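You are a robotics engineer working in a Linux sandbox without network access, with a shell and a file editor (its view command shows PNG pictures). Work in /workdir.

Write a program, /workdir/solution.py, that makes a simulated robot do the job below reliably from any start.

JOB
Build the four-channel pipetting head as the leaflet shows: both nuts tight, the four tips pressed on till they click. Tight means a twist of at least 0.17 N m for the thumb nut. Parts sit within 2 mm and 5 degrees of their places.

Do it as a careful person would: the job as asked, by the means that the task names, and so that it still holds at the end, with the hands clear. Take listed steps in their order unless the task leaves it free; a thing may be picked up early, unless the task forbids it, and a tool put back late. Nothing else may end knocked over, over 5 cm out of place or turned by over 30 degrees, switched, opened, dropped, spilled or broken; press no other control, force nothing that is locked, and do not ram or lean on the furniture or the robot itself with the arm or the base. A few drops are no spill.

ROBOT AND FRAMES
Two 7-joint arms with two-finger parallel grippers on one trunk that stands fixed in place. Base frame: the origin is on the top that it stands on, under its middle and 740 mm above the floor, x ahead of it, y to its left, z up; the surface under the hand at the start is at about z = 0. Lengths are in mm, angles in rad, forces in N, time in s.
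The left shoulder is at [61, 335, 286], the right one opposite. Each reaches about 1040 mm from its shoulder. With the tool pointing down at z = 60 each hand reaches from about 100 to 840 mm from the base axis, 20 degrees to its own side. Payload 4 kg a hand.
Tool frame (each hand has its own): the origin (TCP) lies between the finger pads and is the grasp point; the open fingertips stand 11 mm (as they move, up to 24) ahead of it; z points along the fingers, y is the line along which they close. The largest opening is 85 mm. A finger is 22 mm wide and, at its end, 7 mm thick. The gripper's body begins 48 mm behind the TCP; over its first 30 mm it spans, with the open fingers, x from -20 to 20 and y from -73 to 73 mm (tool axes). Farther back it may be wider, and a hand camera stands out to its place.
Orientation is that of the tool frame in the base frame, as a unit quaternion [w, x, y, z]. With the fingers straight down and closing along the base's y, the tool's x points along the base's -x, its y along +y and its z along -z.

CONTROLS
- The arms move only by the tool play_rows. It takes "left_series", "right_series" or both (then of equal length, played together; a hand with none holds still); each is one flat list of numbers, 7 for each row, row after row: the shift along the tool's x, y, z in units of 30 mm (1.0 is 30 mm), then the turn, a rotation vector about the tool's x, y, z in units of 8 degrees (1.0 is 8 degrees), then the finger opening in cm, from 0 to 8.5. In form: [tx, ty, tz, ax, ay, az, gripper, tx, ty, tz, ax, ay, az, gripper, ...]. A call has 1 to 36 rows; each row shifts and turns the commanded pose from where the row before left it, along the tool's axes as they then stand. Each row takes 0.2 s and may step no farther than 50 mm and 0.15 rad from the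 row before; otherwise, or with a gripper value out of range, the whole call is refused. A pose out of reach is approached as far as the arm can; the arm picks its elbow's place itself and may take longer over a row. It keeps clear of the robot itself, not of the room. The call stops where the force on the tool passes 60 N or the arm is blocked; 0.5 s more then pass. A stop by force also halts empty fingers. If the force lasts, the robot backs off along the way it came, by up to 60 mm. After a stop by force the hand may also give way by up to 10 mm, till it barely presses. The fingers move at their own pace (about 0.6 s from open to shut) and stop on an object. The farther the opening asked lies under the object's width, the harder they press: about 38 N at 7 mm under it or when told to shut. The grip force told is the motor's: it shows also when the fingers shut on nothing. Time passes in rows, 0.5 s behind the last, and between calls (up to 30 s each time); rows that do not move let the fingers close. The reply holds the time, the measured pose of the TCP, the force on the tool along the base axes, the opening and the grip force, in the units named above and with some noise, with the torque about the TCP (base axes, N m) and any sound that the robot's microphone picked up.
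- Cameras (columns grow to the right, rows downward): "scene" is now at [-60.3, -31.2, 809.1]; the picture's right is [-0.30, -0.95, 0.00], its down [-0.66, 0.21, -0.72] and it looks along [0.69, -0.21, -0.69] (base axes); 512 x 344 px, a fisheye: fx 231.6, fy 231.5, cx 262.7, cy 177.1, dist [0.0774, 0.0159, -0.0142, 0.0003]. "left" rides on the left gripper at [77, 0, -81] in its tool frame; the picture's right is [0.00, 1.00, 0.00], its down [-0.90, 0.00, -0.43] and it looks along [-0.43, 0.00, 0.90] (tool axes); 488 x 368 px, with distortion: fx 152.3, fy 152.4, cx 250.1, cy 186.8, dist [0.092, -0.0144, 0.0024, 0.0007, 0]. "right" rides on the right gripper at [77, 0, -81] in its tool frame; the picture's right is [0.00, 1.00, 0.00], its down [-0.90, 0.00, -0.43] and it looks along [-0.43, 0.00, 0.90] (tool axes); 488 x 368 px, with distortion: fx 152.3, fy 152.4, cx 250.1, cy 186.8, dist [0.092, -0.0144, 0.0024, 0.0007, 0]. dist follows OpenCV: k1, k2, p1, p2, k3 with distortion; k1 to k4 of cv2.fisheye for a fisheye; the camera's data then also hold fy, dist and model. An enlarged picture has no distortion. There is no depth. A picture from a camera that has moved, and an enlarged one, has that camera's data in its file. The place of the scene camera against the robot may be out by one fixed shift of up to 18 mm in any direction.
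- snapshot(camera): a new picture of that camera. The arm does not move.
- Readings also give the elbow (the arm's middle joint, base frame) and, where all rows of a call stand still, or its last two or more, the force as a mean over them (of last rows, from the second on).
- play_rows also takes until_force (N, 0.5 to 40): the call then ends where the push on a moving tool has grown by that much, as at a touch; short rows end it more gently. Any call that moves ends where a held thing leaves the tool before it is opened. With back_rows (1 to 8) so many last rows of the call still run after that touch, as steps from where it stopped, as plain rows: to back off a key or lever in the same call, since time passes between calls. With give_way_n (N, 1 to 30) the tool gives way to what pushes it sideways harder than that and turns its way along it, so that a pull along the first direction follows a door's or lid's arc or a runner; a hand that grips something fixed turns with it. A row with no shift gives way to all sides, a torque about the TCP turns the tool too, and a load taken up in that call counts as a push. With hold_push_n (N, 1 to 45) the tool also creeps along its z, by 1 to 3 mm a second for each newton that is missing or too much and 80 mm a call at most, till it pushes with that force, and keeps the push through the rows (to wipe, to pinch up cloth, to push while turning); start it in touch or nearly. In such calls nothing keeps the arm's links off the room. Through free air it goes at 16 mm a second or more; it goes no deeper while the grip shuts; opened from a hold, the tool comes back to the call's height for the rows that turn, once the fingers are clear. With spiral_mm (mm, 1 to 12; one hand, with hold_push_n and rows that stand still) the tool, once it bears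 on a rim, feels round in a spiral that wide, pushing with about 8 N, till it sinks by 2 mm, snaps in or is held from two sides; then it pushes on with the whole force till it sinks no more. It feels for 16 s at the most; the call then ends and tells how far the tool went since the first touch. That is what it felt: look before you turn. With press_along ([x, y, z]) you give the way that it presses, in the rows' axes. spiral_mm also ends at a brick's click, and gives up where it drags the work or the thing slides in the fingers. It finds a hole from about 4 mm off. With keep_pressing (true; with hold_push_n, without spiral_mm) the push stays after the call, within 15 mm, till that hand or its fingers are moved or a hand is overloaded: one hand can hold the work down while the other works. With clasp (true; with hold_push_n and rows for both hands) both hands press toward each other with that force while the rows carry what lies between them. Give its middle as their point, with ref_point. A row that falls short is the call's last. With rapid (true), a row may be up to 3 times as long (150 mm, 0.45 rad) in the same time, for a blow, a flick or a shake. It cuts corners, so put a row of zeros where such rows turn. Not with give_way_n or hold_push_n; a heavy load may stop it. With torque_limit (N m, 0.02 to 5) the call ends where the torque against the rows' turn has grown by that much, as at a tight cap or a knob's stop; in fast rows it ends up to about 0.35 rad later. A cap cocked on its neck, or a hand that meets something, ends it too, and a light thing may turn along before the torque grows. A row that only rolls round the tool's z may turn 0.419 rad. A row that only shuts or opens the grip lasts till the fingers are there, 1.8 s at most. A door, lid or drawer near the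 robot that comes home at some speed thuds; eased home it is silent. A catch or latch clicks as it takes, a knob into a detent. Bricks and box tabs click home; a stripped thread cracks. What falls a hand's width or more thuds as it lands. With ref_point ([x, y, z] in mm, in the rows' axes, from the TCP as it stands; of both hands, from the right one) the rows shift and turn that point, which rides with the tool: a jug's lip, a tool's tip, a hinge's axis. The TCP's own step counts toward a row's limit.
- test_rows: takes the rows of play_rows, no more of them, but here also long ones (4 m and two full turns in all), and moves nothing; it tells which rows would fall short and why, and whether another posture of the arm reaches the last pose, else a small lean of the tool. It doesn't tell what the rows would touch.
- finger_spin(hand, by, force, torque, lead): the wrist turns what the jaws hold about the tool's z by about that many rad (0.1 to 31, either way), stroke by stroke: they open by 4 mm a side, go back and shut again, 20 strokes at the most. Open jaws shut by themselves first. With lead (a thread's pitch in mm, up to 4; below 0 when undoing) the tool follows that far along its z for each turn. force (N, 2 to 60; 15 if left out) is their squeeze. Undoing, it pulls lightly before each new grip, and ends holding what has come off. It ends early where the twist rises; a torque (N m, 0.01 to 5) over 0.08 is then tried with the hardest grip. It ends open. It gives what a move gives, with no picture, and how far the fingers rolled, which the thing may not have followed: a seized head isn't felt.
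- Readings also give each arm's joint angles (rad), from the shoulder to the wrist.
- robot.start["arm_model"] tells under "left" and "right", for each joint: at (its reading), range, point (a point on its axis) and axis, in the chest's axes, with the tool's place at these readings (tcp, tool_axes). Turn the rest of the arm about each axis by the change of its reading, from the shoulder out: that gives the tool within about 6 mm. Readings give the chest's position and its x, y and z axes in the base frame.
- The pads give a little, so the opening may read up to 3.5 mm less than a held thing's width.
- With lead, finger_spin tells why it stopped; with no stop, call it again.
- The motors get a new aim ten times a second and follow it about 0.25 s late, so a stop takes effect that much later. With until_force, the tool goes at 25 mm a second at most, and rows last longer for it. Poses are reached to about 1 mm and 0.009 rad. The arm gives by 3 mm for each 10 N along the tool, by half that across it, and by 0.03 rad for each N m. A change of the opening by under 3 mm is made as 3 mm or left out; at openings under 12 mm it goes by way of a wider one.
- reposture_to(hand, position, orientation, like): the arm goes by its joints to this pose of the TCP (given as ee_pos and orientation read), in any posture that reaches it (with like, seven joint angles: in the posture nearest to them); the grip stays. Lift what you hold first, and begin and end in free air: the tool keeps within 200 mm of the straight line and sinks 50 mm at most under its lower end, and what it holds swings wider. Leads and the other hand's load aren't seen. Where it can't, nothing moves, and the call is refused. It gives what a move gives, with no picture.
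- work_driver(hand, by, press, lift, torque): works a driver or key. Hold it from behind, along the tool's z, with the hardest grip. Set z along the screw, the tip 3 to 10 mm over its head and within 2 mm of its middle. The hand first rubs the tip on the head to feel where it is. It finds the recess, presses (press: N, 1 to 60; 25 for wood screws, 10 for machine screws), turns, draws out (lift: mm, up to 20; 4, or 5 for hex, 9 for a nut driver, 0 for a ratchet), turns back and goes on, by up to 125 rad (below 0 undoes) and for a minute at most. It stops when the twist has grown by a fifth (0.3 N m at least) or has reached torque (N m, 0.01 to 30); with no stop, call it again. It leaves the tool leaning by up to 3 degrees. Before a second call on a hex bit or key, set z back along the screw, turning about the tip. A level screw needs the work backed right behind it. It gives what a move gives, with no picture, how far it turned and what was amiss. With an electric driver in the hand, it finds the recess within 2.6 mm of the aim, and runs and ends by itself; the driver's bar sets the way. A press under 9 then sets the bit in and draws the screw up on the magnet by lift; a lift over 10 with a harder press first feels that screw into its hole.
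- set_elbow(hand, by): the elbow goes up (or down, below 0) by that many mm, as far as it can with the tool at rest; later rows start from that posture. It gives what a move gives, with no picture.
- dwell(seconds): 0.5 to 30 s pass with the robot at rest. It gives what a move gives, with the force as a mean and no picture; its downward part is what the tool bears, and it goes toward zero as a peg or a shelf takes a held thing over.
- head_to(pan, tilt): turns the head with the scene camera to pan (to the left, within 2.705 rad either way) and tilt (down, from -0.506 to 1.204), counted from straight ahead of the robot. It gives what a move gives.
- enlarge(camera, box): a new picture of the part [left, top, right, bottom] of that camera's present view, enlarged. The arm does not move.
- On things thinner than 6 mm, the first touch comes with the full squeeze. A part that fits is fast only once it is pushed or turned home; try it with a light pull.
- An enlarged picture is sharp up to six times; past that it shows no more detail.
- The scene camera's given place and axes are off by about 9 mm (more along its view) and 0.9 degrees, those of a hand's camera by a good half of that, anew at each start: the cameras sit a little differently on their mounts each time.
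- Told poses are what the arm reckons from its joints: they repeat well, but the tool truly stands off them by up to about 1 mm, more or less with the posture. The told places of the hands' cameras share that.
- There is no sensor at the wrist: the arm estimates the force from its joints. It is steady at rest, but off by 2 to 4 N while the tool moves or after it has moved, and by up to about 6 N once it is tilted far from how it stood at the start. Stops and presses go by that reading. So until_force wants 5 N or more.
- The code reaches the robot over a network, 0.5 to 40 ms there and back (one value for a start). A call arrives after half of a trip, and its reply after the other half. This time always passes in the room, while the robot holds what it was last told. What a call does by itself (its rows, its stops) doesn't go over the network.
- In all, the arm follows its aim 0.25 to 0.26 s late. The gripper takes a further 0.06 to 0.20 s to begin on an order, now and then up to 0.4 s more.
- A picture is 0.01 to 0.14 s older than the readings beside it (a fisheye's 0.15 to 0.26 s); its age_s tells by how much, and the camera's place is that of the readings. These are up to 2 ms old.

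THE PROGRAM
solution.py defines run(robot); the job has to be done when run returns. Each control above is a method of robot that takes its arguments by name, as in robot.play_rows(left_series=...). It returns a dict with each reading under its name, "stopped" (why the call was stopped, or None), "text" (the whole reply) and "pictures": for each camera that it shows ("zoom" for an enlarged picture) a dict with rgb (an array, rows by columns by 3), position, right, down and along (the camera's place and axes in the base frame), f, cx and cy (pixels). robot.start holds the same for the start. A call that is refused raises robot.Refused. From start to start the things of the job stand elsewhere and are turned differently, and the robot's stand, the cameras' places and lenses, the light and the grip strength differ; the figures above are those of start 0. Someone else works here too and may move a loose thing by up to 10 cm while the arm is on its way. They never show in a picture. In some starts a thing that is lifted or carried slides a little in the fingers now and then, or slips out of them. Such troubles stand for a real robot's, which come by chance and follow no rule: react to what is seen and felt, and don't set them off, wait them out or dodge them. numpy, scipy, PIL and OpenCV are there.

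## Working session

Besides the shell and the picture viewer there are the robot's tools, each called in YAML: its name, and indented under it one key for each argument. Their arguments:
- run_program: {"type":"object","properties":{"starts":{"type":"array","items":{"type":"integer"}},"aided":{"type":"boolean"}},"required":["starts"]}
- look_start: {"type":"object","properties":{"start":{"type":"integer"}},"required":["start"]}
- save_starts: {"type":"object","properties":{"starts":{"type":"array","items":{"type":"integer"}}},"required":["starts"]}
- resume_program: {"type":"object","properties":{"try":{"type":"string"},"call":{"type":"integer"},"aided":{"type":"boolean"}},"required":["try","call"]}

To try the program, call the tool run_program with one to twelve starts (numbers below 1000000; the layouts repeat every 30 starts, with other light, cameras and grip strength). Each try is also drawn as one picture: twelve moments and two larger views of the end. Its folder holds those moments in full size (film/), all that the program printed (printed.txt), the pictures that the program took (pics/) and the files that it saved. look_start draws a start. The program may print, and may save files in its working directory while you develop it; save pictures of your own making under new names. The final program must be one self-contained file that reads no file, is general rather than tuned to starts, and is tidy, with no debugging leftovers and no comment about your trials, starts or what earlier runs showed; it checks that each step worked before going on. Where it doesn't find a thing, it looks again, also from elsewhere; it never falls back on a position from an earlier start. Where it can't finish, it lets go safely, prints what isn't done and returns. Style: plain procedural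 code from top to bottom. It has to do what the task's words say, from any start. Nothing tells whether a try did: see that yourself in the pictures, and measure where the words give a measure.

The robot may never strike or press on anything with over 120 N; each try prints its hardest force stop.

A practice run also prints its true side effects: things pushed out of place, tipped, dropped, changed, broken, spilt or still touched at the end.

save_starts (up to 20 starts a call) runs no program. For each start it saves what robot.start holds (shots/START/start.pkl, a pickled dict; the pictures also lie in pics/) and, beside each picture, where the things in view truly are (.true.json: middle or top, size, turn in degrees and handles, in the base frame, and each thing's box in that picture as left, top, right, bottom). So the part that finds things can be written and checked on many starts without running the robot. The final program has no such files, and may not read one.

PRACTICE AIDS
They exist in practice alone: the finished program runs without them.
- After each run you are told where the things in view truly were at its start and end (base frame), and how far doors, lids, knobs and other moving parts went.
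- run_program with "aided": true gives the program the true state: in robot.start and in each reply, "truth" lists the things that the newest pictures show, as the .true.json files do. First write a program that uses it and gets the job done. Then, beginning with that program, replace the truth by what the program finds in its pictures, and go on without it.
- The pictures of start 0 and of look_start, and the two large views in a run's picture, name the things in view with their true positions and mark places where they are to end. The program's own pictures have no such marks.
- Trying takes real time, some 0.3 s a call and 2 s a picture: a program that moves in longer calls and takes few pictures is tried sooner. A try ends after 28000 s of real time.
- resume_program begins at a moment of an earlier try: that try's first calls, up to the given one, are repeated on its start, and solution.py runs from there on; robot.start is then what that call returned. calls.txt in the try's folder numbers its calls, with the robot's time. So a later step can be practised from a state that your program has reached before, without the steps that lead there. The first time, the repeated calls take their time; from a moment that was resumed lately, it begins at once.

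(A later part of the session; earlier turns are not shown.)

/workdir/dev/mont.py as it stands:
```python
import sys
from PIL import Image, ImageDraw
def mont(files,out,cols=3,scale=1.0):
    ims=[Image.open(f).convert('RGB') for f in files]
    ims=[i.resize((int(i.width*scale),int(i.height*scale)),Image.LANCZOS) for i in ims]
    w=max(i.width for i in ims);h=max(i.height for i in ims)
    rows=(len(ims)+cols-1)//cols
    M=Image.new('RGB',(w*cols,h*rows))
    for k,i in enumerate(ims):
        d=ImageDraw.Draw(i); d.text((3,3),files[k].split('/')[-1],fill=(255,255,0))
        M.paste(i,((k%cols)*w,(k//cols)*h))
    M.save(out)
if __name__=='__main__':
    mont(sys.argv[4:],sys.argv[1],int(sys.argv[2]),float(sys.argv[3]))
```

View /workdir/pics/m.png

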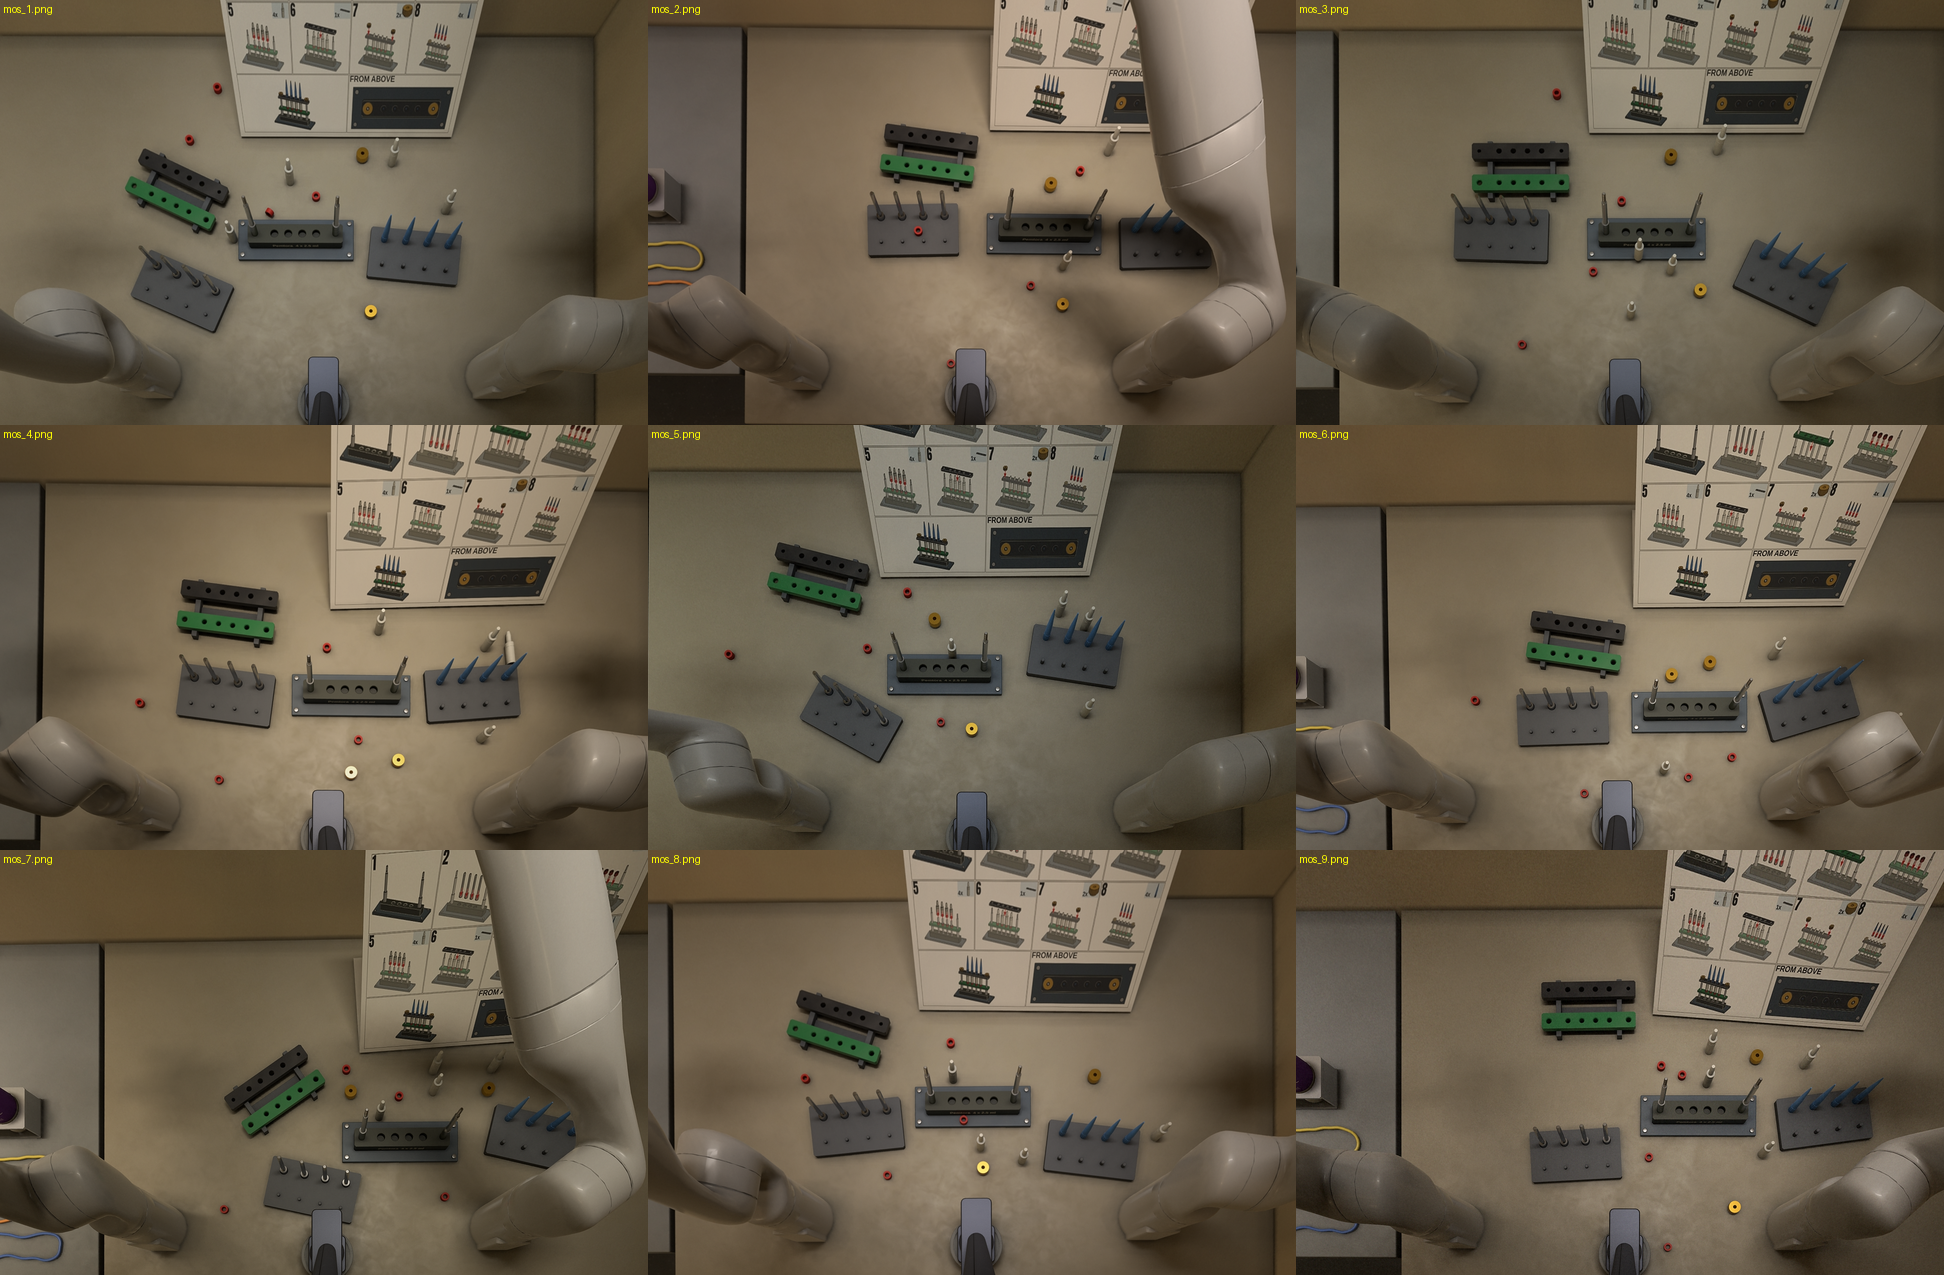

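run_program:
  starts: [40,41,42,43,44,45,46,47,48,49]
  aided: true

```text
start 40: the program ran to its end; ended at 10 s after 22 calls; force stops 0; side effects: none; picture: runs/016_start40/film.png
truly, at the start (base frame, mm): piston middle [297.0, 206.0, 46.0], turned 101.0 degrees; seal ring middle [161.0, 64.0, 5.0], turned -86.0 degrees; cylinder middle [289.0, -464.0, 32.0], turned 60.0 degrees; piston middle [305.0, 165.0, 46.0], turned 101.0 degrees; seal ring middle [330.0, 15.0, 13.0], turned 46.0 degrees; cylinder middle [212.0, -143.0, 32.0], turned 57.0 degrees; piston middle [313.0, 123.0, 46.0], turned 101.0 degrees; seal ring middle [257.0, 48.0, 17.0], turned -76.0 degrees; cylinder middle [407.0, -430.0, 32.0], turned -53.0 degrees; piston middle [321.0, 82.0, 46.0], turned 101.0 degrees; seal ring middle [420.0, -131.0, 5.0], turned -171.0 degrees; cylinder middle [472.0, -162.0, 32.0], turned -122.0 degrees; guide plate middle [440.0, 118.0, 18.0], turned -70.0 degrees; clamp plate middle [497.0, 138.0, 18.0], turned -70.0 degrees; pipette tip middle [352.0, -279.0, 54.0], turned 85.0 degrees; pipette tip middle [349.0, -321.0, 54.0], turned 85.0 degrees
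truly, at the end (base frame, mm): piston middle [297.0, 206.0, 46.0], turned 101.0 degrees; seal ring middle [161.0, 64.0, 5.0], turned -86.0 degrees; cylinder middle [289.0, -464.0, 32.0], turned 60.0 degrees; piston middle [305.0, 165.0, 46.0], turned 101.0 degrees; seal ring middle [330.0, 15.0, 13.0], turned 46.0 degrees; cylinder middle [212.0, -143.0, 32.0], turned 57.0 degrees; piston middle [313.0, 123.0, 46.0], turned 101.0 degrees; seal ring middle [257.0, 48.0, 17.0], turned -76.0 degrees; cylinder middle [407.0, -430.0, 32.0], turned -53.0 degrees; piston middle [321.0, 82.0, 46.0], turned 101.0 degrees; seal ring middle [420.0, -131.0, 5.0], turned -171.0 degrees; cylinder middle [472.0, -162.0, 32.0], turned -122.0 degrees; guide plate middle [440.0, 118.0, 18.0], turned -70.0 degrees; clamp plate middle [497.0, 138.0, 18.0], turned -70.0 degrees; pipette tip middle [352.0, -279.0, 54.0], turned 85.0 degrees; pipette tip middle [349.0, -321.0, 54.0], turned 85.0 degrees

start 41: the program ran to its end; ended at 10 s after 22 calls; force stops 0; side effects: none; picture: runs/016_start41/film.png
truly, at the start (base frame, mm): piston middle [274.0, 310.0, 46.0], turned 91.0 degrees; seal ring middle [382.0, -19.0, 5.0], turned -88.0 degrees; cylinder middle [454.0, -98.0, 32.0], turned 29.0 degrees; piston middle [274.0, 268.0, 46.0], turned 91.0 degrees; cylinder middle [461.0, 38.0, 32.0], turned 147.0 degrees; piston middle [275.0, 226.0, 46.0], turned 91.0 degrees; seal ring middle [400.0, 62.0, 5.0], turned -168.0 degrees; cylinder middle [218.0, -195.0, 44.0], turned -57.0 degrees; piston middle [275.0, 184.0, 46.0], turned 91.0 degrees; seal ring middle [387.0, -82.0, 5.0], turned 13.0 degrees; cylinder middle [424.0, -55.0, 32.0],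 turned 165.0 degrees; guide plate middle [370.0, 206.0, 18.0], turned -79.0 degrees; clamp plate middle [429.0, 217.0, 18.0], turned -79.0 degrees; pipette tip middle [259.0, -202.0, 54.0], turned 102.0 degrees; pipette tip middle [267.0, -244.0, 54.0], turned 102.0 degrees; pipette tip middle [276.0, -285.0, 54.0], turned 102.0 degrees
truly, at the end (base frame, mm): piston middle [274.0, 310.0, 46.0], turned 91.0 degrees; seal ring middle [382.0, -19.0, 5.0], turned -88.0 degrees; cylinder middle [454.0, -98.0, 32.0], turned 29.0 degrees; piston middle [274.0, 268.0, 46.0], turned 91.0 degrees; seal ring middle [587.0, 148.0, 5.0], turned 99.0 degrees; cylinder middle [461.0, 38.0, 32.0], turned 147.0 degrees; piston middle [275.0, 226.0, 46.0], turned 91.0 degrees; seal ring middle [400.0, 62.0, 5.0], turned -168.0 degrees; cylinder middle [218.0, -195.0, 44.0], turned -57.0 degrees; piston middle [275.0, 184.0, 46.0], turned 91.0 degrees; seal ring middle [387.0, -82.0, 5.0], turned 13.0 degrees; cylinder middle [424.0, -55.0, 32.0], turned 165.0 degrees; guide plate middle [370.0, 206.0, 18.0], turned -79.0 degrees; clamp plate middle [429.0, 217.0, 18.0], turned -79.0 degrees; pipette tip middle [259.0, -202.0, 54.0], turned 102.0 degrees; pipette tip middle [267.0, -244.0, 54.0], turned 102.0 degrees

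start 42: the program ran to its end; ended at 10 s after 22 calls; force stops 0; side effects: none; picture: runs/016_start42/film.png
truly, at the start (base frame, mm): piston middle [354.0, 210.0, 46.0], turned 79.0 degrees; seal ring middle [472.0, -17.0, 5.0], turned -115.0 degrees; cylinder middle [418.0, -113.0, 8.0], turned 91.0 degrees; piston middle [346.0, 169.0, 46.0], turned 79.0 degrees; seal ring middle [160.0, -40.0, 5.0], turned 151.0 degrees; cylinder middle [249.0, -6.0, 8.0], turned 92.0 degrees; piston middle [338.0, 128.0, 46.0], turned 79.0 degrees; seal ring middle [132.0, 55.0, 5.0], turned 45.0 degrees; cylinder middle [497.0, -152.0, 32.0], turned 23.0 degrees; piston middle [331.0, 86.0, 46.0], turned 79.0 degrees; seal ring middle [212.0, -86.0, 5.0], turned -103.0 degrees; cylinder middle [211.0, -409.0, 32.0], turned -132.0 degrees; guide plate middle [454.0, 184.0, 18.0], turned -98.0 degrees; clamp plate middle [514.0, 176.0, 18.0], turned -98.0 degrees; pipette tip middle [227.0, -212.0, 54.0], turned 112.0 degrees; pipette tip middle [242.0, -252.0, 54.0], turned 112.0 degrees
truly, at the end (base frame, mm): piston middle [354.0, 210.0, 46.0], turned 79.0 degrees; seal ring middle [472.0, -17.0, 5.0], turned -115.0 degrees; cylinder middle [418.0, -113.0, 8.0], turned 91.0 degrees; piston middle [346.0, 169.0, 46.0], turned 79.0 degrees; seal ring middle [160.0, -40.0, 5.0], turned 151.0 degrees; cylinder middle [249.0, -6.0, 8.0], turned 92.0 degrees; piston middle [338.0, 128.0, 46.0], turned 79.0 degrees; seal ring middle [132.0, 55.0, 5.0], turned 45.0 degrees; cylinder middle [497.0, -152.0, 32.0], turned 23.0 degrees; piston middle [331.0, 86.0, 46.0], turned 79.0 degrees; seal ring middle [212.0, -86.0, 5.0], turned -103.0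 degrees; cylinder middle [211.0, -409.0, 32.0], turned -132.0 degrees; guide plate middle [454.0, 184.0, 18.0], turned -98.0 degrees; clamp plate middle [514.0, 176.0, 18.0], turned -98.0 degrees; pipette tip middle [227.0, -212.0, 54.0], turned 112.0 degrees; pipette tip middle [242.0, -252.0, 54.0], turned 112.0 degrees

start 43: the program ran to its end; ended at 10 s after 22 calls; force stops 0; side effects: none; picture: runs/016_start43/film.png
truly, at the start (base frame, mm): piston middle [353.0, 254.0, 46.0], turned 94.0 degrees; seal ring middle [357.0, 38.0, 13.0], turned 30.0 degrees; cylinder middle [493.0, -126.0, 32.0], turned -130.0 degrees; piston middle [356.0, 212.0, 46.0], turned 94.0 degrees; seal ring middle [457.0, -57.0, 5.0], turned -50.0 degrees; cylinder middle [392.0, -326.0, 32.0], turned 158.0 degrees; piston middle [359.0, 170.0, 46.0], turned 94.0 degrees; cylinder middle [416.0, -145.0, 32.0], turned -157.0 degrees; piston middle [362.0, 128.0, 46.0], turned 94.0 degrees; seal ring middle [197.0, -154.0, 5.0], turned -97.0 degrees; cylinder middle [372.0, -418.0, 32.0], turned -131.0 degrees; guide plate middle [482.0, 207.0, 18.0], turned -89.0 degrees; clamp plate middle [542.0, 208.0, 18.0], turned -89.0 degrees; pipette tip middle [330.0, -210.0, 54.0], turned 95.0 degrees; pipette tip middle [333.0, -252.0, 54.0], turned 95.0 degrees; pipette tip middle [336.0, -294.0, 54.0], turned 95.0 degrees
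truly, at the end (base frame, mm): piston middle [353.0, 254.0, 46.0], turned 94.0 degrees; seal ring middle [357.0, 38.0, 13.0], turned 30.0 degrees; cylinder middle [493.0, -126.0, 32.0], turned -130.0 degrees; piston middle [356.0, 212.0, 46.0], turned 94.0 degrees; seal ring middle [457.0, -57.0, 5.0], turned -50.0 degrees; cylinder middle [392.0, -326.0, 32.0], turned 158.0 degrees; piston middle [359.0, 170.0, 46.0], turned 94.0 degrees; cylinder middle [416.0, -145.0, 32.0], turned -157.0 degrees; piston middle [362.0, 128.0, 46.0], turned 94.0 degrees; seal ring middle [197.0, -154.0, 5.0], turned -97.0 degrees; cylinder middle [372.0, -418.0, 32.0], turned -131.0 degrees; guide plate middle [482.0, 207.0, 18.0], turned -89.0 degrees; clamp plate middle [542.0, 208.0, 18.0], turned -89.0 degrees; pipette tip middle [330.0, -210.0, 54.0], turned 95.0 degrees; pipette tip middle [333.0, -252.0, 54.0], turned 95.0 degrees; pipette tip middle [336.0, -294.0, 54.0], turned 95.0 degrees

start 44: the program ran to its end; ended at 10 s after 22 calls; force stops 0; side effects: none; picture: runs/016_start44/film.png
truly, at the start (base frame, mm): piston middle [240.0, 261.0, 46.0], turned 118.0 degrees; seal ring middle [210.0, -51.0, 5.0], turned 10.0 degrees; cylinder middle [361.0, 8.0, 32.0], turned 154.0 degrees; piston middle [260.0, 224.0, 46.0], turned 118.0 degrees; seal ring middle [228.0, 62.0, 5.0], turned 38.0 degrees; cylinder middle [399.0, -244.0, 32.0], turned 94.0 degrees; piston middle [280.0, 187.0, 46.0], turned 118.0 degrees; seal ring middle [440.0, -175.0, 5.0], turned 137.0 degrees; cylinder middle [351.0, -251.0, 32.0], turned 22.0 degrees; piston middle [300.0, 150.0, 46.0], turned 118.0 degrees; seal ring middle [224.0, 143.0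, 17.0], turned -12.0 degrees; cylinder middle [175.0, -203.0, 32.0], turned -64.0 degrees; guide plate middle [429.0, 136.0, 18.0], turned -80.0 degrees; clamp plate middle [488.0, 146.0, 18.0], turned -80.0 degrees; pipette tip middle [259.0, -320.0, 54.0], turned 80.0 degrees; pipette tip middle [252.0, -361.0, 54.0], turned 80.0 degrees
truly, at the end (base frame, mm): piston middle [240.0, 261.0, 46.0], turned 118.0 degrees; seal ring middle [210.0, -51.0, 5.0], turned 10.0 degrees; cylinder middle [361.0, 8.0, 32.0], turned 154.0 degrees; piston middle [260.0, 224.0, 46.0], turned 118.0 degrees; seal ring middle [228.0, 62.0, 5.0], turned 38.0 degrees; cylinder middle [399.0, -244.0, 32.0], turned 94.0 degrees; piston middle [280.0, 187.0, 46.0], turned 118.0 degrees; seal ring middle [440.0, -175.0, 5.0], turned 137.0 degrees; cylinder middle [351.0, -251.0, 32.0], turned 22.0 degrees; piston middle [300.0, 150.0, 46.0], turned 118.0 degrees; seal ring middle [224.0, 143.0, 17.0], turned -12.0 degrees; cylinder middle [175.0, -203.0, 32.0], turned -64.0 degrees; guide plate middle [429.0, 136.0, 18.0], turned -80.0 degrees; clamp plate middle [488.0, 146.0, 18.0], turned -80.0 degrees; pipette tip middle [259.0, -320.0, 54.0], turned 80.0 degrees; pipette tip middle [252.0, -361.0, 54.0], turned 80.0 degrees

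start 45: the program ran to its end; ended at 10 s after 22 calls; force stops 0; side effects: none; picture: runs/016_start45/film.png
truly, at the start (base frame, mm): piston middle [345.0, 258.0, 46.0], turned 90.0 degrees; seal ring middle [190.0, 166.0, 5.0], turned -71.0 degrees; cylinder middle [513.0, -21.0, 32.0], turned 172.0 degrees; piston middle [345.0, 216.0, 46.0], turned 90.0 degrees; seal ring middle [209.0, 247.0, 5.0], turned -62.0 degrees; cylinder middle [512.0, -290.0, 8.0], turned -2.0 degrees; piston middle [345.0, 174.0, 46.0], turned 90.0 degrees; seal ring middle [405.0, 361.0, 5.0], turned 147.0 degrees; cylinder middle [243.0, -57.0, 32.0], turned -77.0 degrees; piston middle [345.0, 132.0, 46.0], turned 90.0 degrees; seal ring middle [316.0, 323.0, 5.0], turned -101.0 degrees; cylinder middle [192.0, -204.0, 32.0], turned 139.0 degrees; guide plate middle [453.0, 233.0, 18.0], turned -100.0 degrees; clamp plate middle [512.0, 223.0, 18.0], turned -100.0 degrees; pipette tip middle [474.0, -248.0, 54.0], turned 64.0 degrees; pipette tip middle [456.0, -286.0, 54.0], turned 64.0 degrees
truly, at the end (base frame, mm): piston middle [345.0, 258.0, 46.0], turned 90.0 degrees; seal ring middle [190.0, 166.0, 5.0], turned -71.0 degrees; cylinder middle [513.0, -21.0, 32.0], turned 172.0 degrees; piston middle [345.0, 216.0, 46.0], turned 90.0 degrees; seal ring middle [209.0, 247.0, 5.0], turned -62.0 degrees; cylinder middle [512.0, -290.0, 8.0], turned -2.0 degrees; piston middle [345.0, 174.0, 46.0], turned 90.0 degrees; seal ring middle [405.0, 361.0, 5.0], turned 147.0 degrees; cylinder middle [243.0, -57.0, 32.0], turned -77.0 degrees; piston middle [345.0, 132.0, 46.0], turned 90.0 degrees; seal ring middle [316.0, 323.0, 5.0], turned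 -101.0 degrees; cylinder middle [192.0, -204.0, 32.0], turned 139.0 degrees; guide plate middle [453.0, 233.0, 18.0], turned -100.0 degrees; clamp plate middle [512.0, 223.0, 18.0], turned -100.0 degrees; pipette tip middle [474.0, -248.0, 54.0], turned 64.0 degrees; pipette tip middle [456.0, -286.0, 54.0], turned 64.0 degrees

start 46: the program ran to its end; ended at 10 s after 22 calls; force stops 0; side effects: none; picture: runs/016_start46/film.png
truly, at the start (base frame, mm): piston middle [295.0, 258.0, 46.0], turned 90.0 degrees; seal ring middle [334.0, 270.0, 8.0], turned -84.0 degrees; cylinder middle [204.0, -434.0, 32.0], turned -175.0 degrees; piston middle [295.0, 216.0, 46.0], turned 90.0 degrees; cylinder middle [137.0, -277.0, 32.0], turned -26.0 degrees; piston middle [295.0, 174.0, 46.0], turned 90.0 degrees; cylinder middle [352.0, -19.0, 32.0], turned 141.0 degrees; piston middle [295.0, 132.0, 46.0], turned 90.0 degrees; seal ring middle [348.0, -132.0, 5.0], turned 2.0 degrees; cylinder middle [141.0, -222.0, 32.0], turned 169.0 degrees; guide plate middle [384.0, 240.0, 18.0], turned -92.0 degrees; clamp plate middle [444.0, 238.0, 18.0], turned -92.0 degrees; pipette tip middle [322.0, -228.0, 54.0], turned 73.0 degrees; pipette tip middle [310.0, -268.0, 54.0], turned 73.0 degrees; pipette tip middle [298.0, -308.0, 54.0], turned 73.0 degrees; pipette tip middle [286.0, -348.0, 54.0], turned 73.0 degrees
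truly, at the end (base frame, mm): piston middle [295.0, 258.0, 46.0], turned 90.0 degrees; seal ring middle [334.0, 270.0, 8.0], turned -84.0 degrees; cylinder middle [204.0, -434.0, 32.0], turned -175.0 degrees; piston middle [295.0, 216.0, 46.0], turned 90.0 degrees; cylinder middle [137.0, -277.0, 32.0], turned -26.0 degrees; piston middle [295.0, 174.0, 46.0], turned 90.0 degrees; seal ring middle [175.0, -12.0, 5.0], turned 42.0 degrees; cylinder middle [352.0, -19.0, 32.0], turned 141.0 degrees; piston middle [295.0, 132.0, 46.0], turned 90.0 degrees; seal ring middle [348.0, -132.0, 5.0], turned 2.0 degrees; cylinder middle [141.0, -222.0, 32.0], turned 169.0 degrees; guide plate middle [384.0, 240.0, 18.0], turned -92.0 degrees; clamp plate middle [444.0, 238.0, 18.0], turned -92.0 degrees; pipette tip middle [322.0, -228.0, 54.0], turned 73.0 degrees; pipette tip middle [310.0, -268.0, 54.0], turned 73.0 degrees; pipette tip middle [298.0, -308.0, 54.0], turned 73.0 degrees

start 47: the program crashed; ended at 4 s after 1 calls; force stops 0; side effects: none; picture: runs/016_start47/film.png
truly, at the start (base frame, mm): cylinder middle [216.0, -141.0, 32.0], turned 84.0 degrees; seal ring middle [336.0, -55.0, 5.0], turned -100.0 degrees; cylinder middle [634.0, -352.0, 32.0], turned 153.0 degrees; cylinder middle [600.0, -231.0, 32.0], turned 121.0 degrees; piston middle [212.0, 17.0, 46.0], turned 140.0 degrees; seal ring middle [307.0, 6.0, 5.0], turned 97.0 degrees; cylinder middle [294.0, -405.0, 8.0], turned 146.0 degrees; guide plate middle [269.0, 138.0, 18.0], turned -55.0 degrees; clamp plate middle [318.0, 173.0, 18.0], turned -55.0 degrees; pipette tip middle [330.0, -292.0, 54.0], turned 146.0 degrees; pipette tip middle [365.0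, -315.0, 54.0], turned 146.0 degrees; pipette tip middle [400.0, -338.0, 54.0], turned 146.0 degrees; pipette tip middle [435.0, -362.0, 54.0], turned 146.0 degrees; thumb nut middle [173.0, -233.0, 7.0], turned -113.0 degrees; leaflet middle [621.0, -8.0, 133.0], turned -45.0 degrees; peg board middle [369.0, -347.0, 12.0], turned -34.0 degrees
truly, at the end (base frame, mm): cylinder middle [216.0, -141.0, 32.0], turned 84.0 degrees; seal ring middle [336.0, -55.0, 5.0], turned -100.0 degrees; cylinder middle [634.0, -352.0, 32.0], turned 153.0 degrees; cylinder middle [600.0, -231.0, 32.0], turned 121.0 degrees; piston middle [212.0, 17.0, 46.0], turned 140.0 degrees; seal ring middle [307.0, 6.0, 5.0], turned 97.0 degrees; cylinder middle [294.0, -405.0, 8.0], turned 146.0 degrees; guide plate middle [269.0, 138.0, 18.0], turned -55.0 degrees; clamp plate middle [318.0, 173.0, 18.0], turned -55.0 degrees; pipette tip middle [330.0, -292.0, 54.0], turned 146.0 degrees; pipette tip middle [365.0, -315.0, 54.0], turned 146.0 degrees; pipette tip middle [400.0, -338.0, 54.0], turned 146.0 degrees; pipette tip middle [435.0, -362.0, 54.0], turned 146.0 degrees; thumb nut middle [173.0, -233.0, 7.0], turned -113.0 degrees; peg board middle [369.0, -347.0, 12.0], turned -34.0 degrees; plate rest middle [294.0, 155.0, 7.0], turned -55.0 degrees
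Traceback (most recent call last):
  File "solution.py", line 401, in run
    move(job,h,tool_pose([330,SIDE[h]*420,330],SIDE[h]*np.pi/2))
    ~~~~^^^^^^^^^^^^^^^^^^^^^^^^^^^^^^^^^^^^^^^^^^^^^^^^^^^^^^^^
  File "solution.py", line 141, in move
    raise Trouble(f"the {hand} hand did not get to {np.round(at[:3, 3])} ({stopped})")
<run_path>.Trouble: the left hand did not get to [330. 420. 330.] (None)

start 48: the program ran to its end; ended at 10 s after 22 calls; force stops 0; side effects: none; picture: runs/016_start48/film.png
truly, at the start (base frame, mm): piston middle [267.0, 259.0, 46.0], turned 102.0 degrees; seal ring middle [437.0, 43.0, 5.0], turned 93.0 degrees; cylinder middle [477.0, -169.0, 32.0], turned 114.0 degrees; piston middle [276.0, 218.0, 46.0], turned 102.0 degrees; seal ring middle [448.0, 12.0, 5.0], turned 89.0 degrees; cylinder middle [430.0, -54.0, 32.0], turned -127.0 degrees; piston middle [285.0, 176.0, 46.0], turned 102.0 degrees; seal ring middle [191.0, -26.0, 5.0], turned -128.0 degrees; cylinder middle [263.0, -7.0, 32.0], turned -152.0 degrees; piston middle [294.0, 135.0, 46.0], turned 102.0 degrees; seal ring middle [278.0, 349.0, 5.0], turned 65.0 degrees; cylinder middle [256.0, -173.0, 32.0], turned 157.0 degrees; guide plate middle [452.0, 207.0, 18.0], turned -88.0 degrees; clamp plate middle [511.0, 209.0, 18.0], turned -88.0 degrees; pipette tip middle [433.0, -264.0, 54.0], turned 82.0 degrees; pipette tip middle [427.0, -305.0, 54.0], turned 82.0 degrees
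truly, at the end (base frame, mm): piston middle [267.0, 259.0, 46.0], turned 102.0 degrees; seal ring middle [437.0, 43.0, 5.0], turned 93.0 degrees; cylinder middle [477.0, -169.0, 32.0], turned 114.0 degrees; piston middle [276.0, 218.0, 46.0], turned 102.0 degrees; seal ring middle [448.0, 12.0, 5.0], turned 89.0 degrees; cylinder middle [430.0, -54.0, 32.0], turned -127.0 degrees; piston middle [285.0, 176.0, 46.0], turned 102.0 degrees; seal ring middle [191.0, -26.0, 5.0], turned -128.0 degrees; cylinder middle [263.0, -7.0, 32.0], turned -152.0 degrees; piston middle [294.0, 135.0, 46.0], turned 102.0 degrees; seal ring middle [278.0, 349.0, 5.0], turned 65.0 degrees; cylinder middle [256.0, -173.0, 32.0], turned 157.0 degrees; guide plate middle [452.0, 207.0, 18.0], turned -88.0 degrees; clamp plate middle [511.0, 209.0, 18.0], turned -88.0 degrees; pipette tip middle [433.0, -264.0, 54.0], turned 82.0 degrees; pipette tip middle [427.0, -305.0, 54.0], turned 82.0 degrees

start 49: the program ran to its end; ended at 10 s after 22 calls; force stops 0; side effects: none; picture: runs/016_start49/film.png
truly, at the start (base frame, mm): piston middle [260.0, 327.0, 46.0], turned 99.0 degrees; seal ring middle [377.0, 33.0, 5.0], turned -144.0 degrees; cylinder middle [181.0, -264.0, 32.0], turned -103.0 degrees; piston middle [267.0, 286.0, 46.0], turned 99.0 degrees; seal ring middle [329.0, 267.0, 5.0], turned 83.0 degrees; cylinder middle [309.0, 29.0, 40.0], turned -43.0 degrees; piston middle [273.0, 244.0, 46.0], turned 99.0 degrees; seal ring middle [221.0, 65.0, 5.0], turned -37.0 degrees; cylinder middle [403.0, -10.0, 32.0], turned -9.0 degrees; piston middle [280.0, 203.0, 46.0], turned 99.0 degrees; seal ring middle [525.0, 208.0, 5.0], turned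 80.0 degrees; cylinder middle [423.0, -210.0, 32.0], turned 146.0 degrees; guide plate middle [380.0, 245.0, 18.0], turned -90.0 degrees; clamp plate middle [440.0, 245.0, 18.0], turned -90.0 degrees; pipette tip middle [321.0, -223.0, 54.0], turned 77.0 degrees; pipette tip middle [312.0, -264.0, 54.0], turned 77.0 degrees
truly, at the end (base frame, mm): piston middle [260.0, 327.0, 46.0], turned 99.0 degrees; seal ring middle [377.0, 33.0, 5.0], turned -144.0 degrees; cylinder middle [181.0, -264.0, 32.0], turned -103.0 degrees; piston middle [267.0, 286.0, 46.0], turned 99.0 degrees; seal ring middle [329.0, 267.0, 5.0], turned 83.0 degrees; cylinder middle [309.0, 29.0, 40.0], turned -43.0 degrees; piston middle [273.0, 244.0, 46.0], turned 99.0 degrees; seal ring middle [221.0, 65.0, 5.0], turned -37.0 degrees; cylinder middle [403.0, -10.0, 32.0], turned -9.0 degrees; piston middle [280.0, 203.0, 46.0], turned 99.0 degrees; seal ring middle [525.0, 208.0, 5.0], turned 80.0 degrees; cylinder middle [423.0, -210.0, 32.0], turned 146.0 degrees; guide plate middle [380.0, 245.0, 18.0], turned -90.0 degrees; clamp plate middle [440.0, 245.0, 18.0], turned -90.0 degrees; pipette tip middle [321.0, -223.0, 54.0], turned 77.0 degrees; pipette tip middle [312.0, -264.0, 54.0], turned 77.0 degrees
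```

```bash
cd /workdir && python3 dev/mos.py runs/016_start4{0,1,2,3,4,5,6,8,9} && python3 - <<'E'
import pickle,numpy as np
np.set_printoptions(precision=2,suppress=True,linewidth=200)
for s in range(20):
    S=pickle.load(open(f'/workdir/shots/{s}/start.pkl','rb'))
    print(s,*[ (np.round(S[h+'_ee_pos']).astype(int).tolist(),np.round(S[h+'_joint angles'],1).tolist()) for h in ('left','right')])
for h in ('left','right'):
    m=S['arm_model'][h]
    print({k:v for k,v in m.items() if k!='joints'} if isinstance(m,dict) else m)
    if isinstance(m,dict):
        for j in m.get('joints',[]): print(j)
E
```

```text
0 ([439, 136, 338], [0.1, 0.3, -0.5, 1.4, 0.2, 1.4, 2.5]) ([493, -231, 305], [-0.4, 0.5, -1.0, 1.4, 0.4, 1.4, 2.5])
1 ([511, 364, 313], [-0.8, 0.7, -1.4, 1.4, 0.7, 1.6, 2.6]) ([366, -86, 360], [0.4, 0.2, -0.3, 1.5, 0.1, 1.5, 2.4])
2 ([455, 64, 362], [0.2, 0.5, -0.8, 1.2, 0.3, 1.6, 2.3]) ([511, -404, 315], [0.5, 0.5, 1.1, 1.4, -0.5, 1.5, -2.6])
3 ([304, 222, 407], [0.9, -0.1, 0.4, 1.7, 0.1, 1.6, 2.6]) ([433, -155, 353], [-0.1, 0.3, -0.8, 1.4, 0.2, 1.5, 2.5])
4 ([435, 149, 342], [-0.1, 0.4, -0.8, 1.4, 0.3, 1.5, 2.4]) ([339, -165, 408], [0.3, 0.0, -0.2, 1.5, 0.0, 1.6, 2.6])
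5 ([439, 321, 363], [2.2, -0.7, 1.4, 1.5, 0.7, 1.7, 2.4]) ([374, -43, 410], [0.8, 0.3, 0.0, 1.2, -0.0, 1.7, 2.4])
6 ([348, 142, 407], [0.2, 0.1, -0.4, 1.5, 0.0, 1.6, 2.5]) ([492, -232, 308], [-0.4, 0.5, -1.0, 1.4, 0.4, 1.4, 2.5])
7 ([537, 84, 326], [0.2, 0.6, -0.5, 1.0, 0.3, 1.6, 2.5]) ([396, -419, 363], [0.8, 0.1, 1.3, 1.6, -0.1, 1.5, -2.7])
8 ([440, 321, 375], [-0.9, 0.4, -1.3, 1.4, 0.4, 1.6, 2.7]) ([366, -86, 364], [0.4, 0.2, -0.3, 1.5, 0.1, 1.5, 2.4])
9 ([460, 8, 390], [0.6, 0.5, -0.1, 0.9, 0.0, 1.7, 2.4]) ([300, -227, 409], [1.3, -0.2, 0.7, 1.7, 0.1, 1.6, 2.5])
10 ([368, 79, 352], [0.4, 0.2, -0.3, 1.5, 0.1, 1.5, 2.4]) ([371, -273, 389], [2.0, -0.5, 1.2, 1.6, 0.4, 1.7, 2.4])
11 ([413, 203, 358], [0.0, 0.2, -0.4, 1.5, 0.1, 1.5, 2.7]) ([427, -169, 336], [-0.2, 0.3, -0.9, 1.5, 0.2, 1.4, 2.5])
12 ([365, 88, 339], [0.4, 0.2, -0.3, 1.5, 0.1, 1.4, 2.4]) ([453, -300, 322], [-0.8, 0.5, -1.4, 1.5, 0.5, 1.5, 2.5])
13 ([337, 168, 390], [0.3, 0.0, -0.2, 1.6, 0.0, 1.6, 2.6]) ([432, -158, 317], [-0.1, 0.3, -0.7, 1.5, 0.2, 1.4, 2.5])
14 ([368, 79, 391], [0.5, 0.2, -0.3, 1.4, 0.1, 1.6, 2.4]) ([410, -209, 379], [-0.5, 0.3, -1.2, 1.5, 0.3, 1.6, 2.5])
15 ([504, 374, 339], [0.6, 0.4, 1.1, 1.4, -0.4, 1.5, -2.7]) ([372, -60, 401], [0.7, 0.2, -0.0, 1.3, 0.0, 1.6, 2.4])
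16 ([360, 286, 386], [2.0, -0.6, 1.1, 1.7, 0.5, 1.7, 2.2]) ([374, -47, 389], [0.7, 0.3, -0.0, 1.3, 0.0, 1.6, 2.4])
17 ([457, 54, 383], [0.5, 0.4, -0.2, 1.1, 0.1, 1.6, 2.5]) ([332, -317, 368], [1.8, -0.6, 1.0, 1.8, 0.5, 1.7, 2.3])
18 ([325, 189, 408], [0.6, -0.0, 0.1, 1.6, 0.0, 1.6, 2.7]) ([353, -131, 397], [0.2, 0.1, -0.5, 1.5, 0.1, 1.6, 2.5])
19 ([372, 269, 319], [2.1, -0.6, 1.3, 1.8, 0.5, 1.5, 2.2]) ([373, -48, 316], [0.6, 0.3, -0.2, 1.5, 0.0, 1.4, 2.4])
{'at': [2.09544, -0.57002, 1.2884, 1.81549, 0.54472, 1.51198, 2.25043], 'range': [[-3.05433, 3.05433], [-2.19911, 2.19911], [-3.05433, 3.05433], [0.03491, 2.53073], [-3.05433, 3.05433], [-2.04204, 2.04204], [-3.05433, 3.05433]], 'point': [[60.0, 330.0, -128.3], [64.7, 327.3, 0.0], [127.0, 422.4, 177.2], [179.8, 517.1, 357.6], [306.4, 351.6, 348.8], [372.6, 269.2, 342.6], [372.4, 268.9, 175.2]], 'axis': [[0.0, 0.0, -1.0], [0.8655, -0.5009, 0.0], [0.2703, 0.4671, 0.8419], [0.6461, 0.5603, -0.5183], [0.627, -0.7768, -0.0581], [0.7781, 0.6281, -0.0012], [-0.0005, -0.0012, -1.0]], 'slides': [False, False, False, False, False, False, False], 'tcp': [372.3, 268.7, 33.1], 'tool_axes': [[-1.0, 0.0005, 0.0005], [0.0005, 1.0, -0.0012], [-0.0005, -0.0012, -1.0]]}
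{'at': [0.60703, 0.28065, -0.16598, 1.5043, 0.04643, 1.36048, 2.36736], 'range': [[-3.05433, 3.05433], [-2.19911, 2.19911], [-3.05433, 3.05433], [0.03491, 2.53073], [-3.05433, 3.05433], [-2.04204, 2.04204], [-3.05433, 3.05433]], 'point': [[60.0, -330.0, -128.3], [63.1, -334.4, 0.0], [114.6, -306.4, 202.2], [158.0, -268.6, 404.6], [299.0, -121.2, 361.4], [372.8, -48.5, 339.3], [372.7, -48.3, 171.8]], 'axis': [[0.0, 0.0, 1.0], [-0.5704, 0.8213, 0.0], [-0.2275, -0.158, -0.9609], [-0.693, 0.7195, 0.0458], [-0.6978, -0.6853, 0.2087], [-0.7006, 0.7135, 0.0003], [0.0002, -0.0003, 1.0]], 'slides': [False, False, False, False, False, False, False], 'tcp': [372.6, -48.2, 29.8], 'tool_axes': [[-1.0, -0.0021, 0.0002], [-0.0021, 1.0, 0.0003], [-0.0002, 0.0003, -1.0]]}
```

View /workdir/runs/016_start47/film.png

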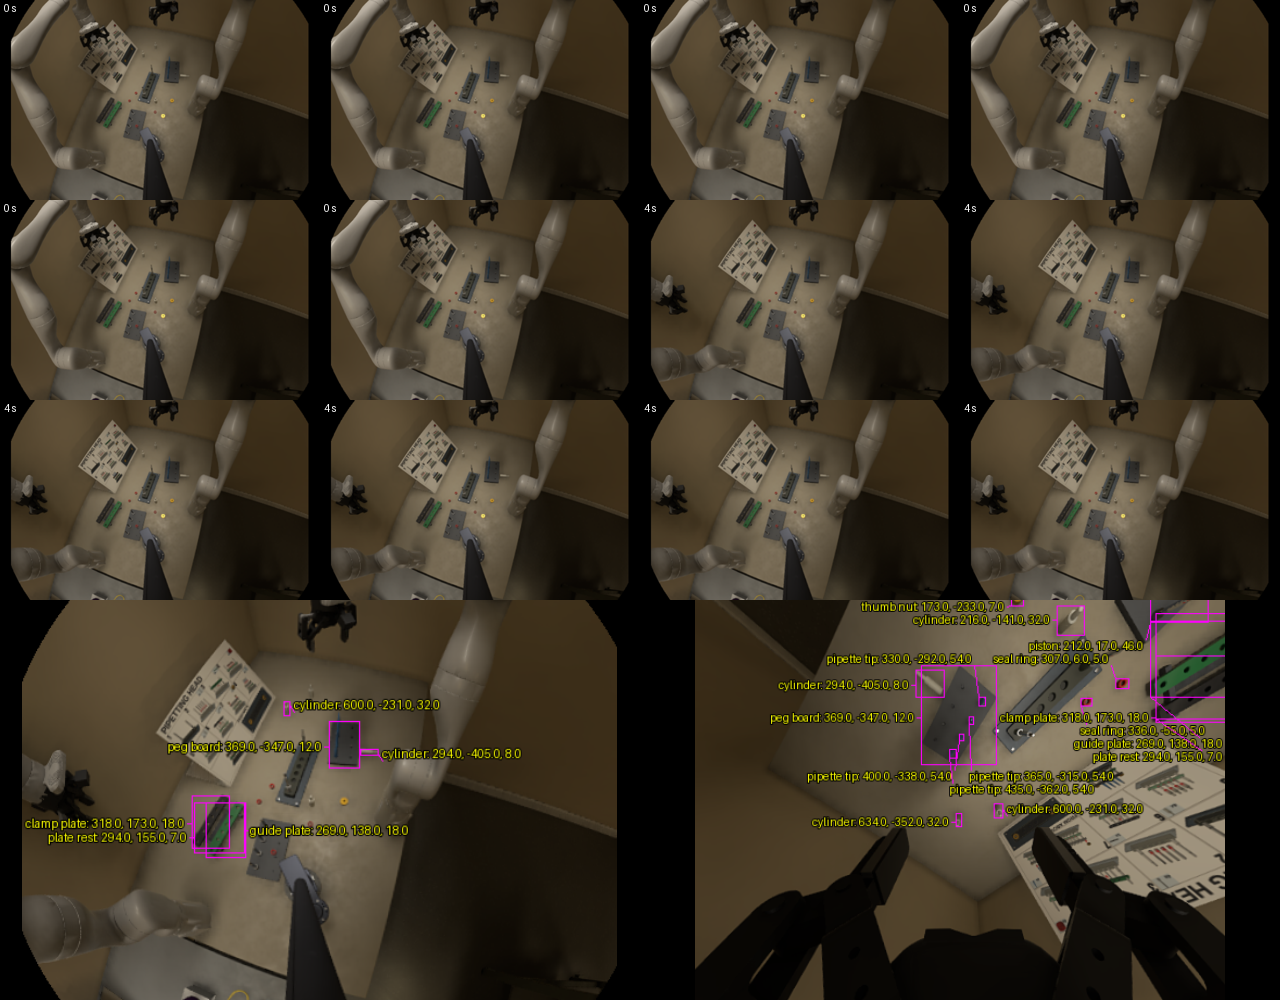

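```bash
cd /workdir && python3 dev/mont.py pics/m.png 3 0.38 pics/mos_4{0,1,2,3,4,5,6,8,9}.png; python3 - <<'E'
import pickle,glob,numpy as np
np.set_printoptions(precision=1,suppress=True,linewidth=200)
import json
for s in range(20):
    for f in glob.glob(f'/workdir/shots/{s}/pics/*.true.json'):
        T=json.load(open(f));T=T if isinstance(T,list) else T.get('things',T)
        for t in T:
            if t['name'] not in ('piston','seal ring','cylinder','pipette tip','guide plate','clamp plate','thumb nut'): print(s,t)
E
```

```text
(no output)
```

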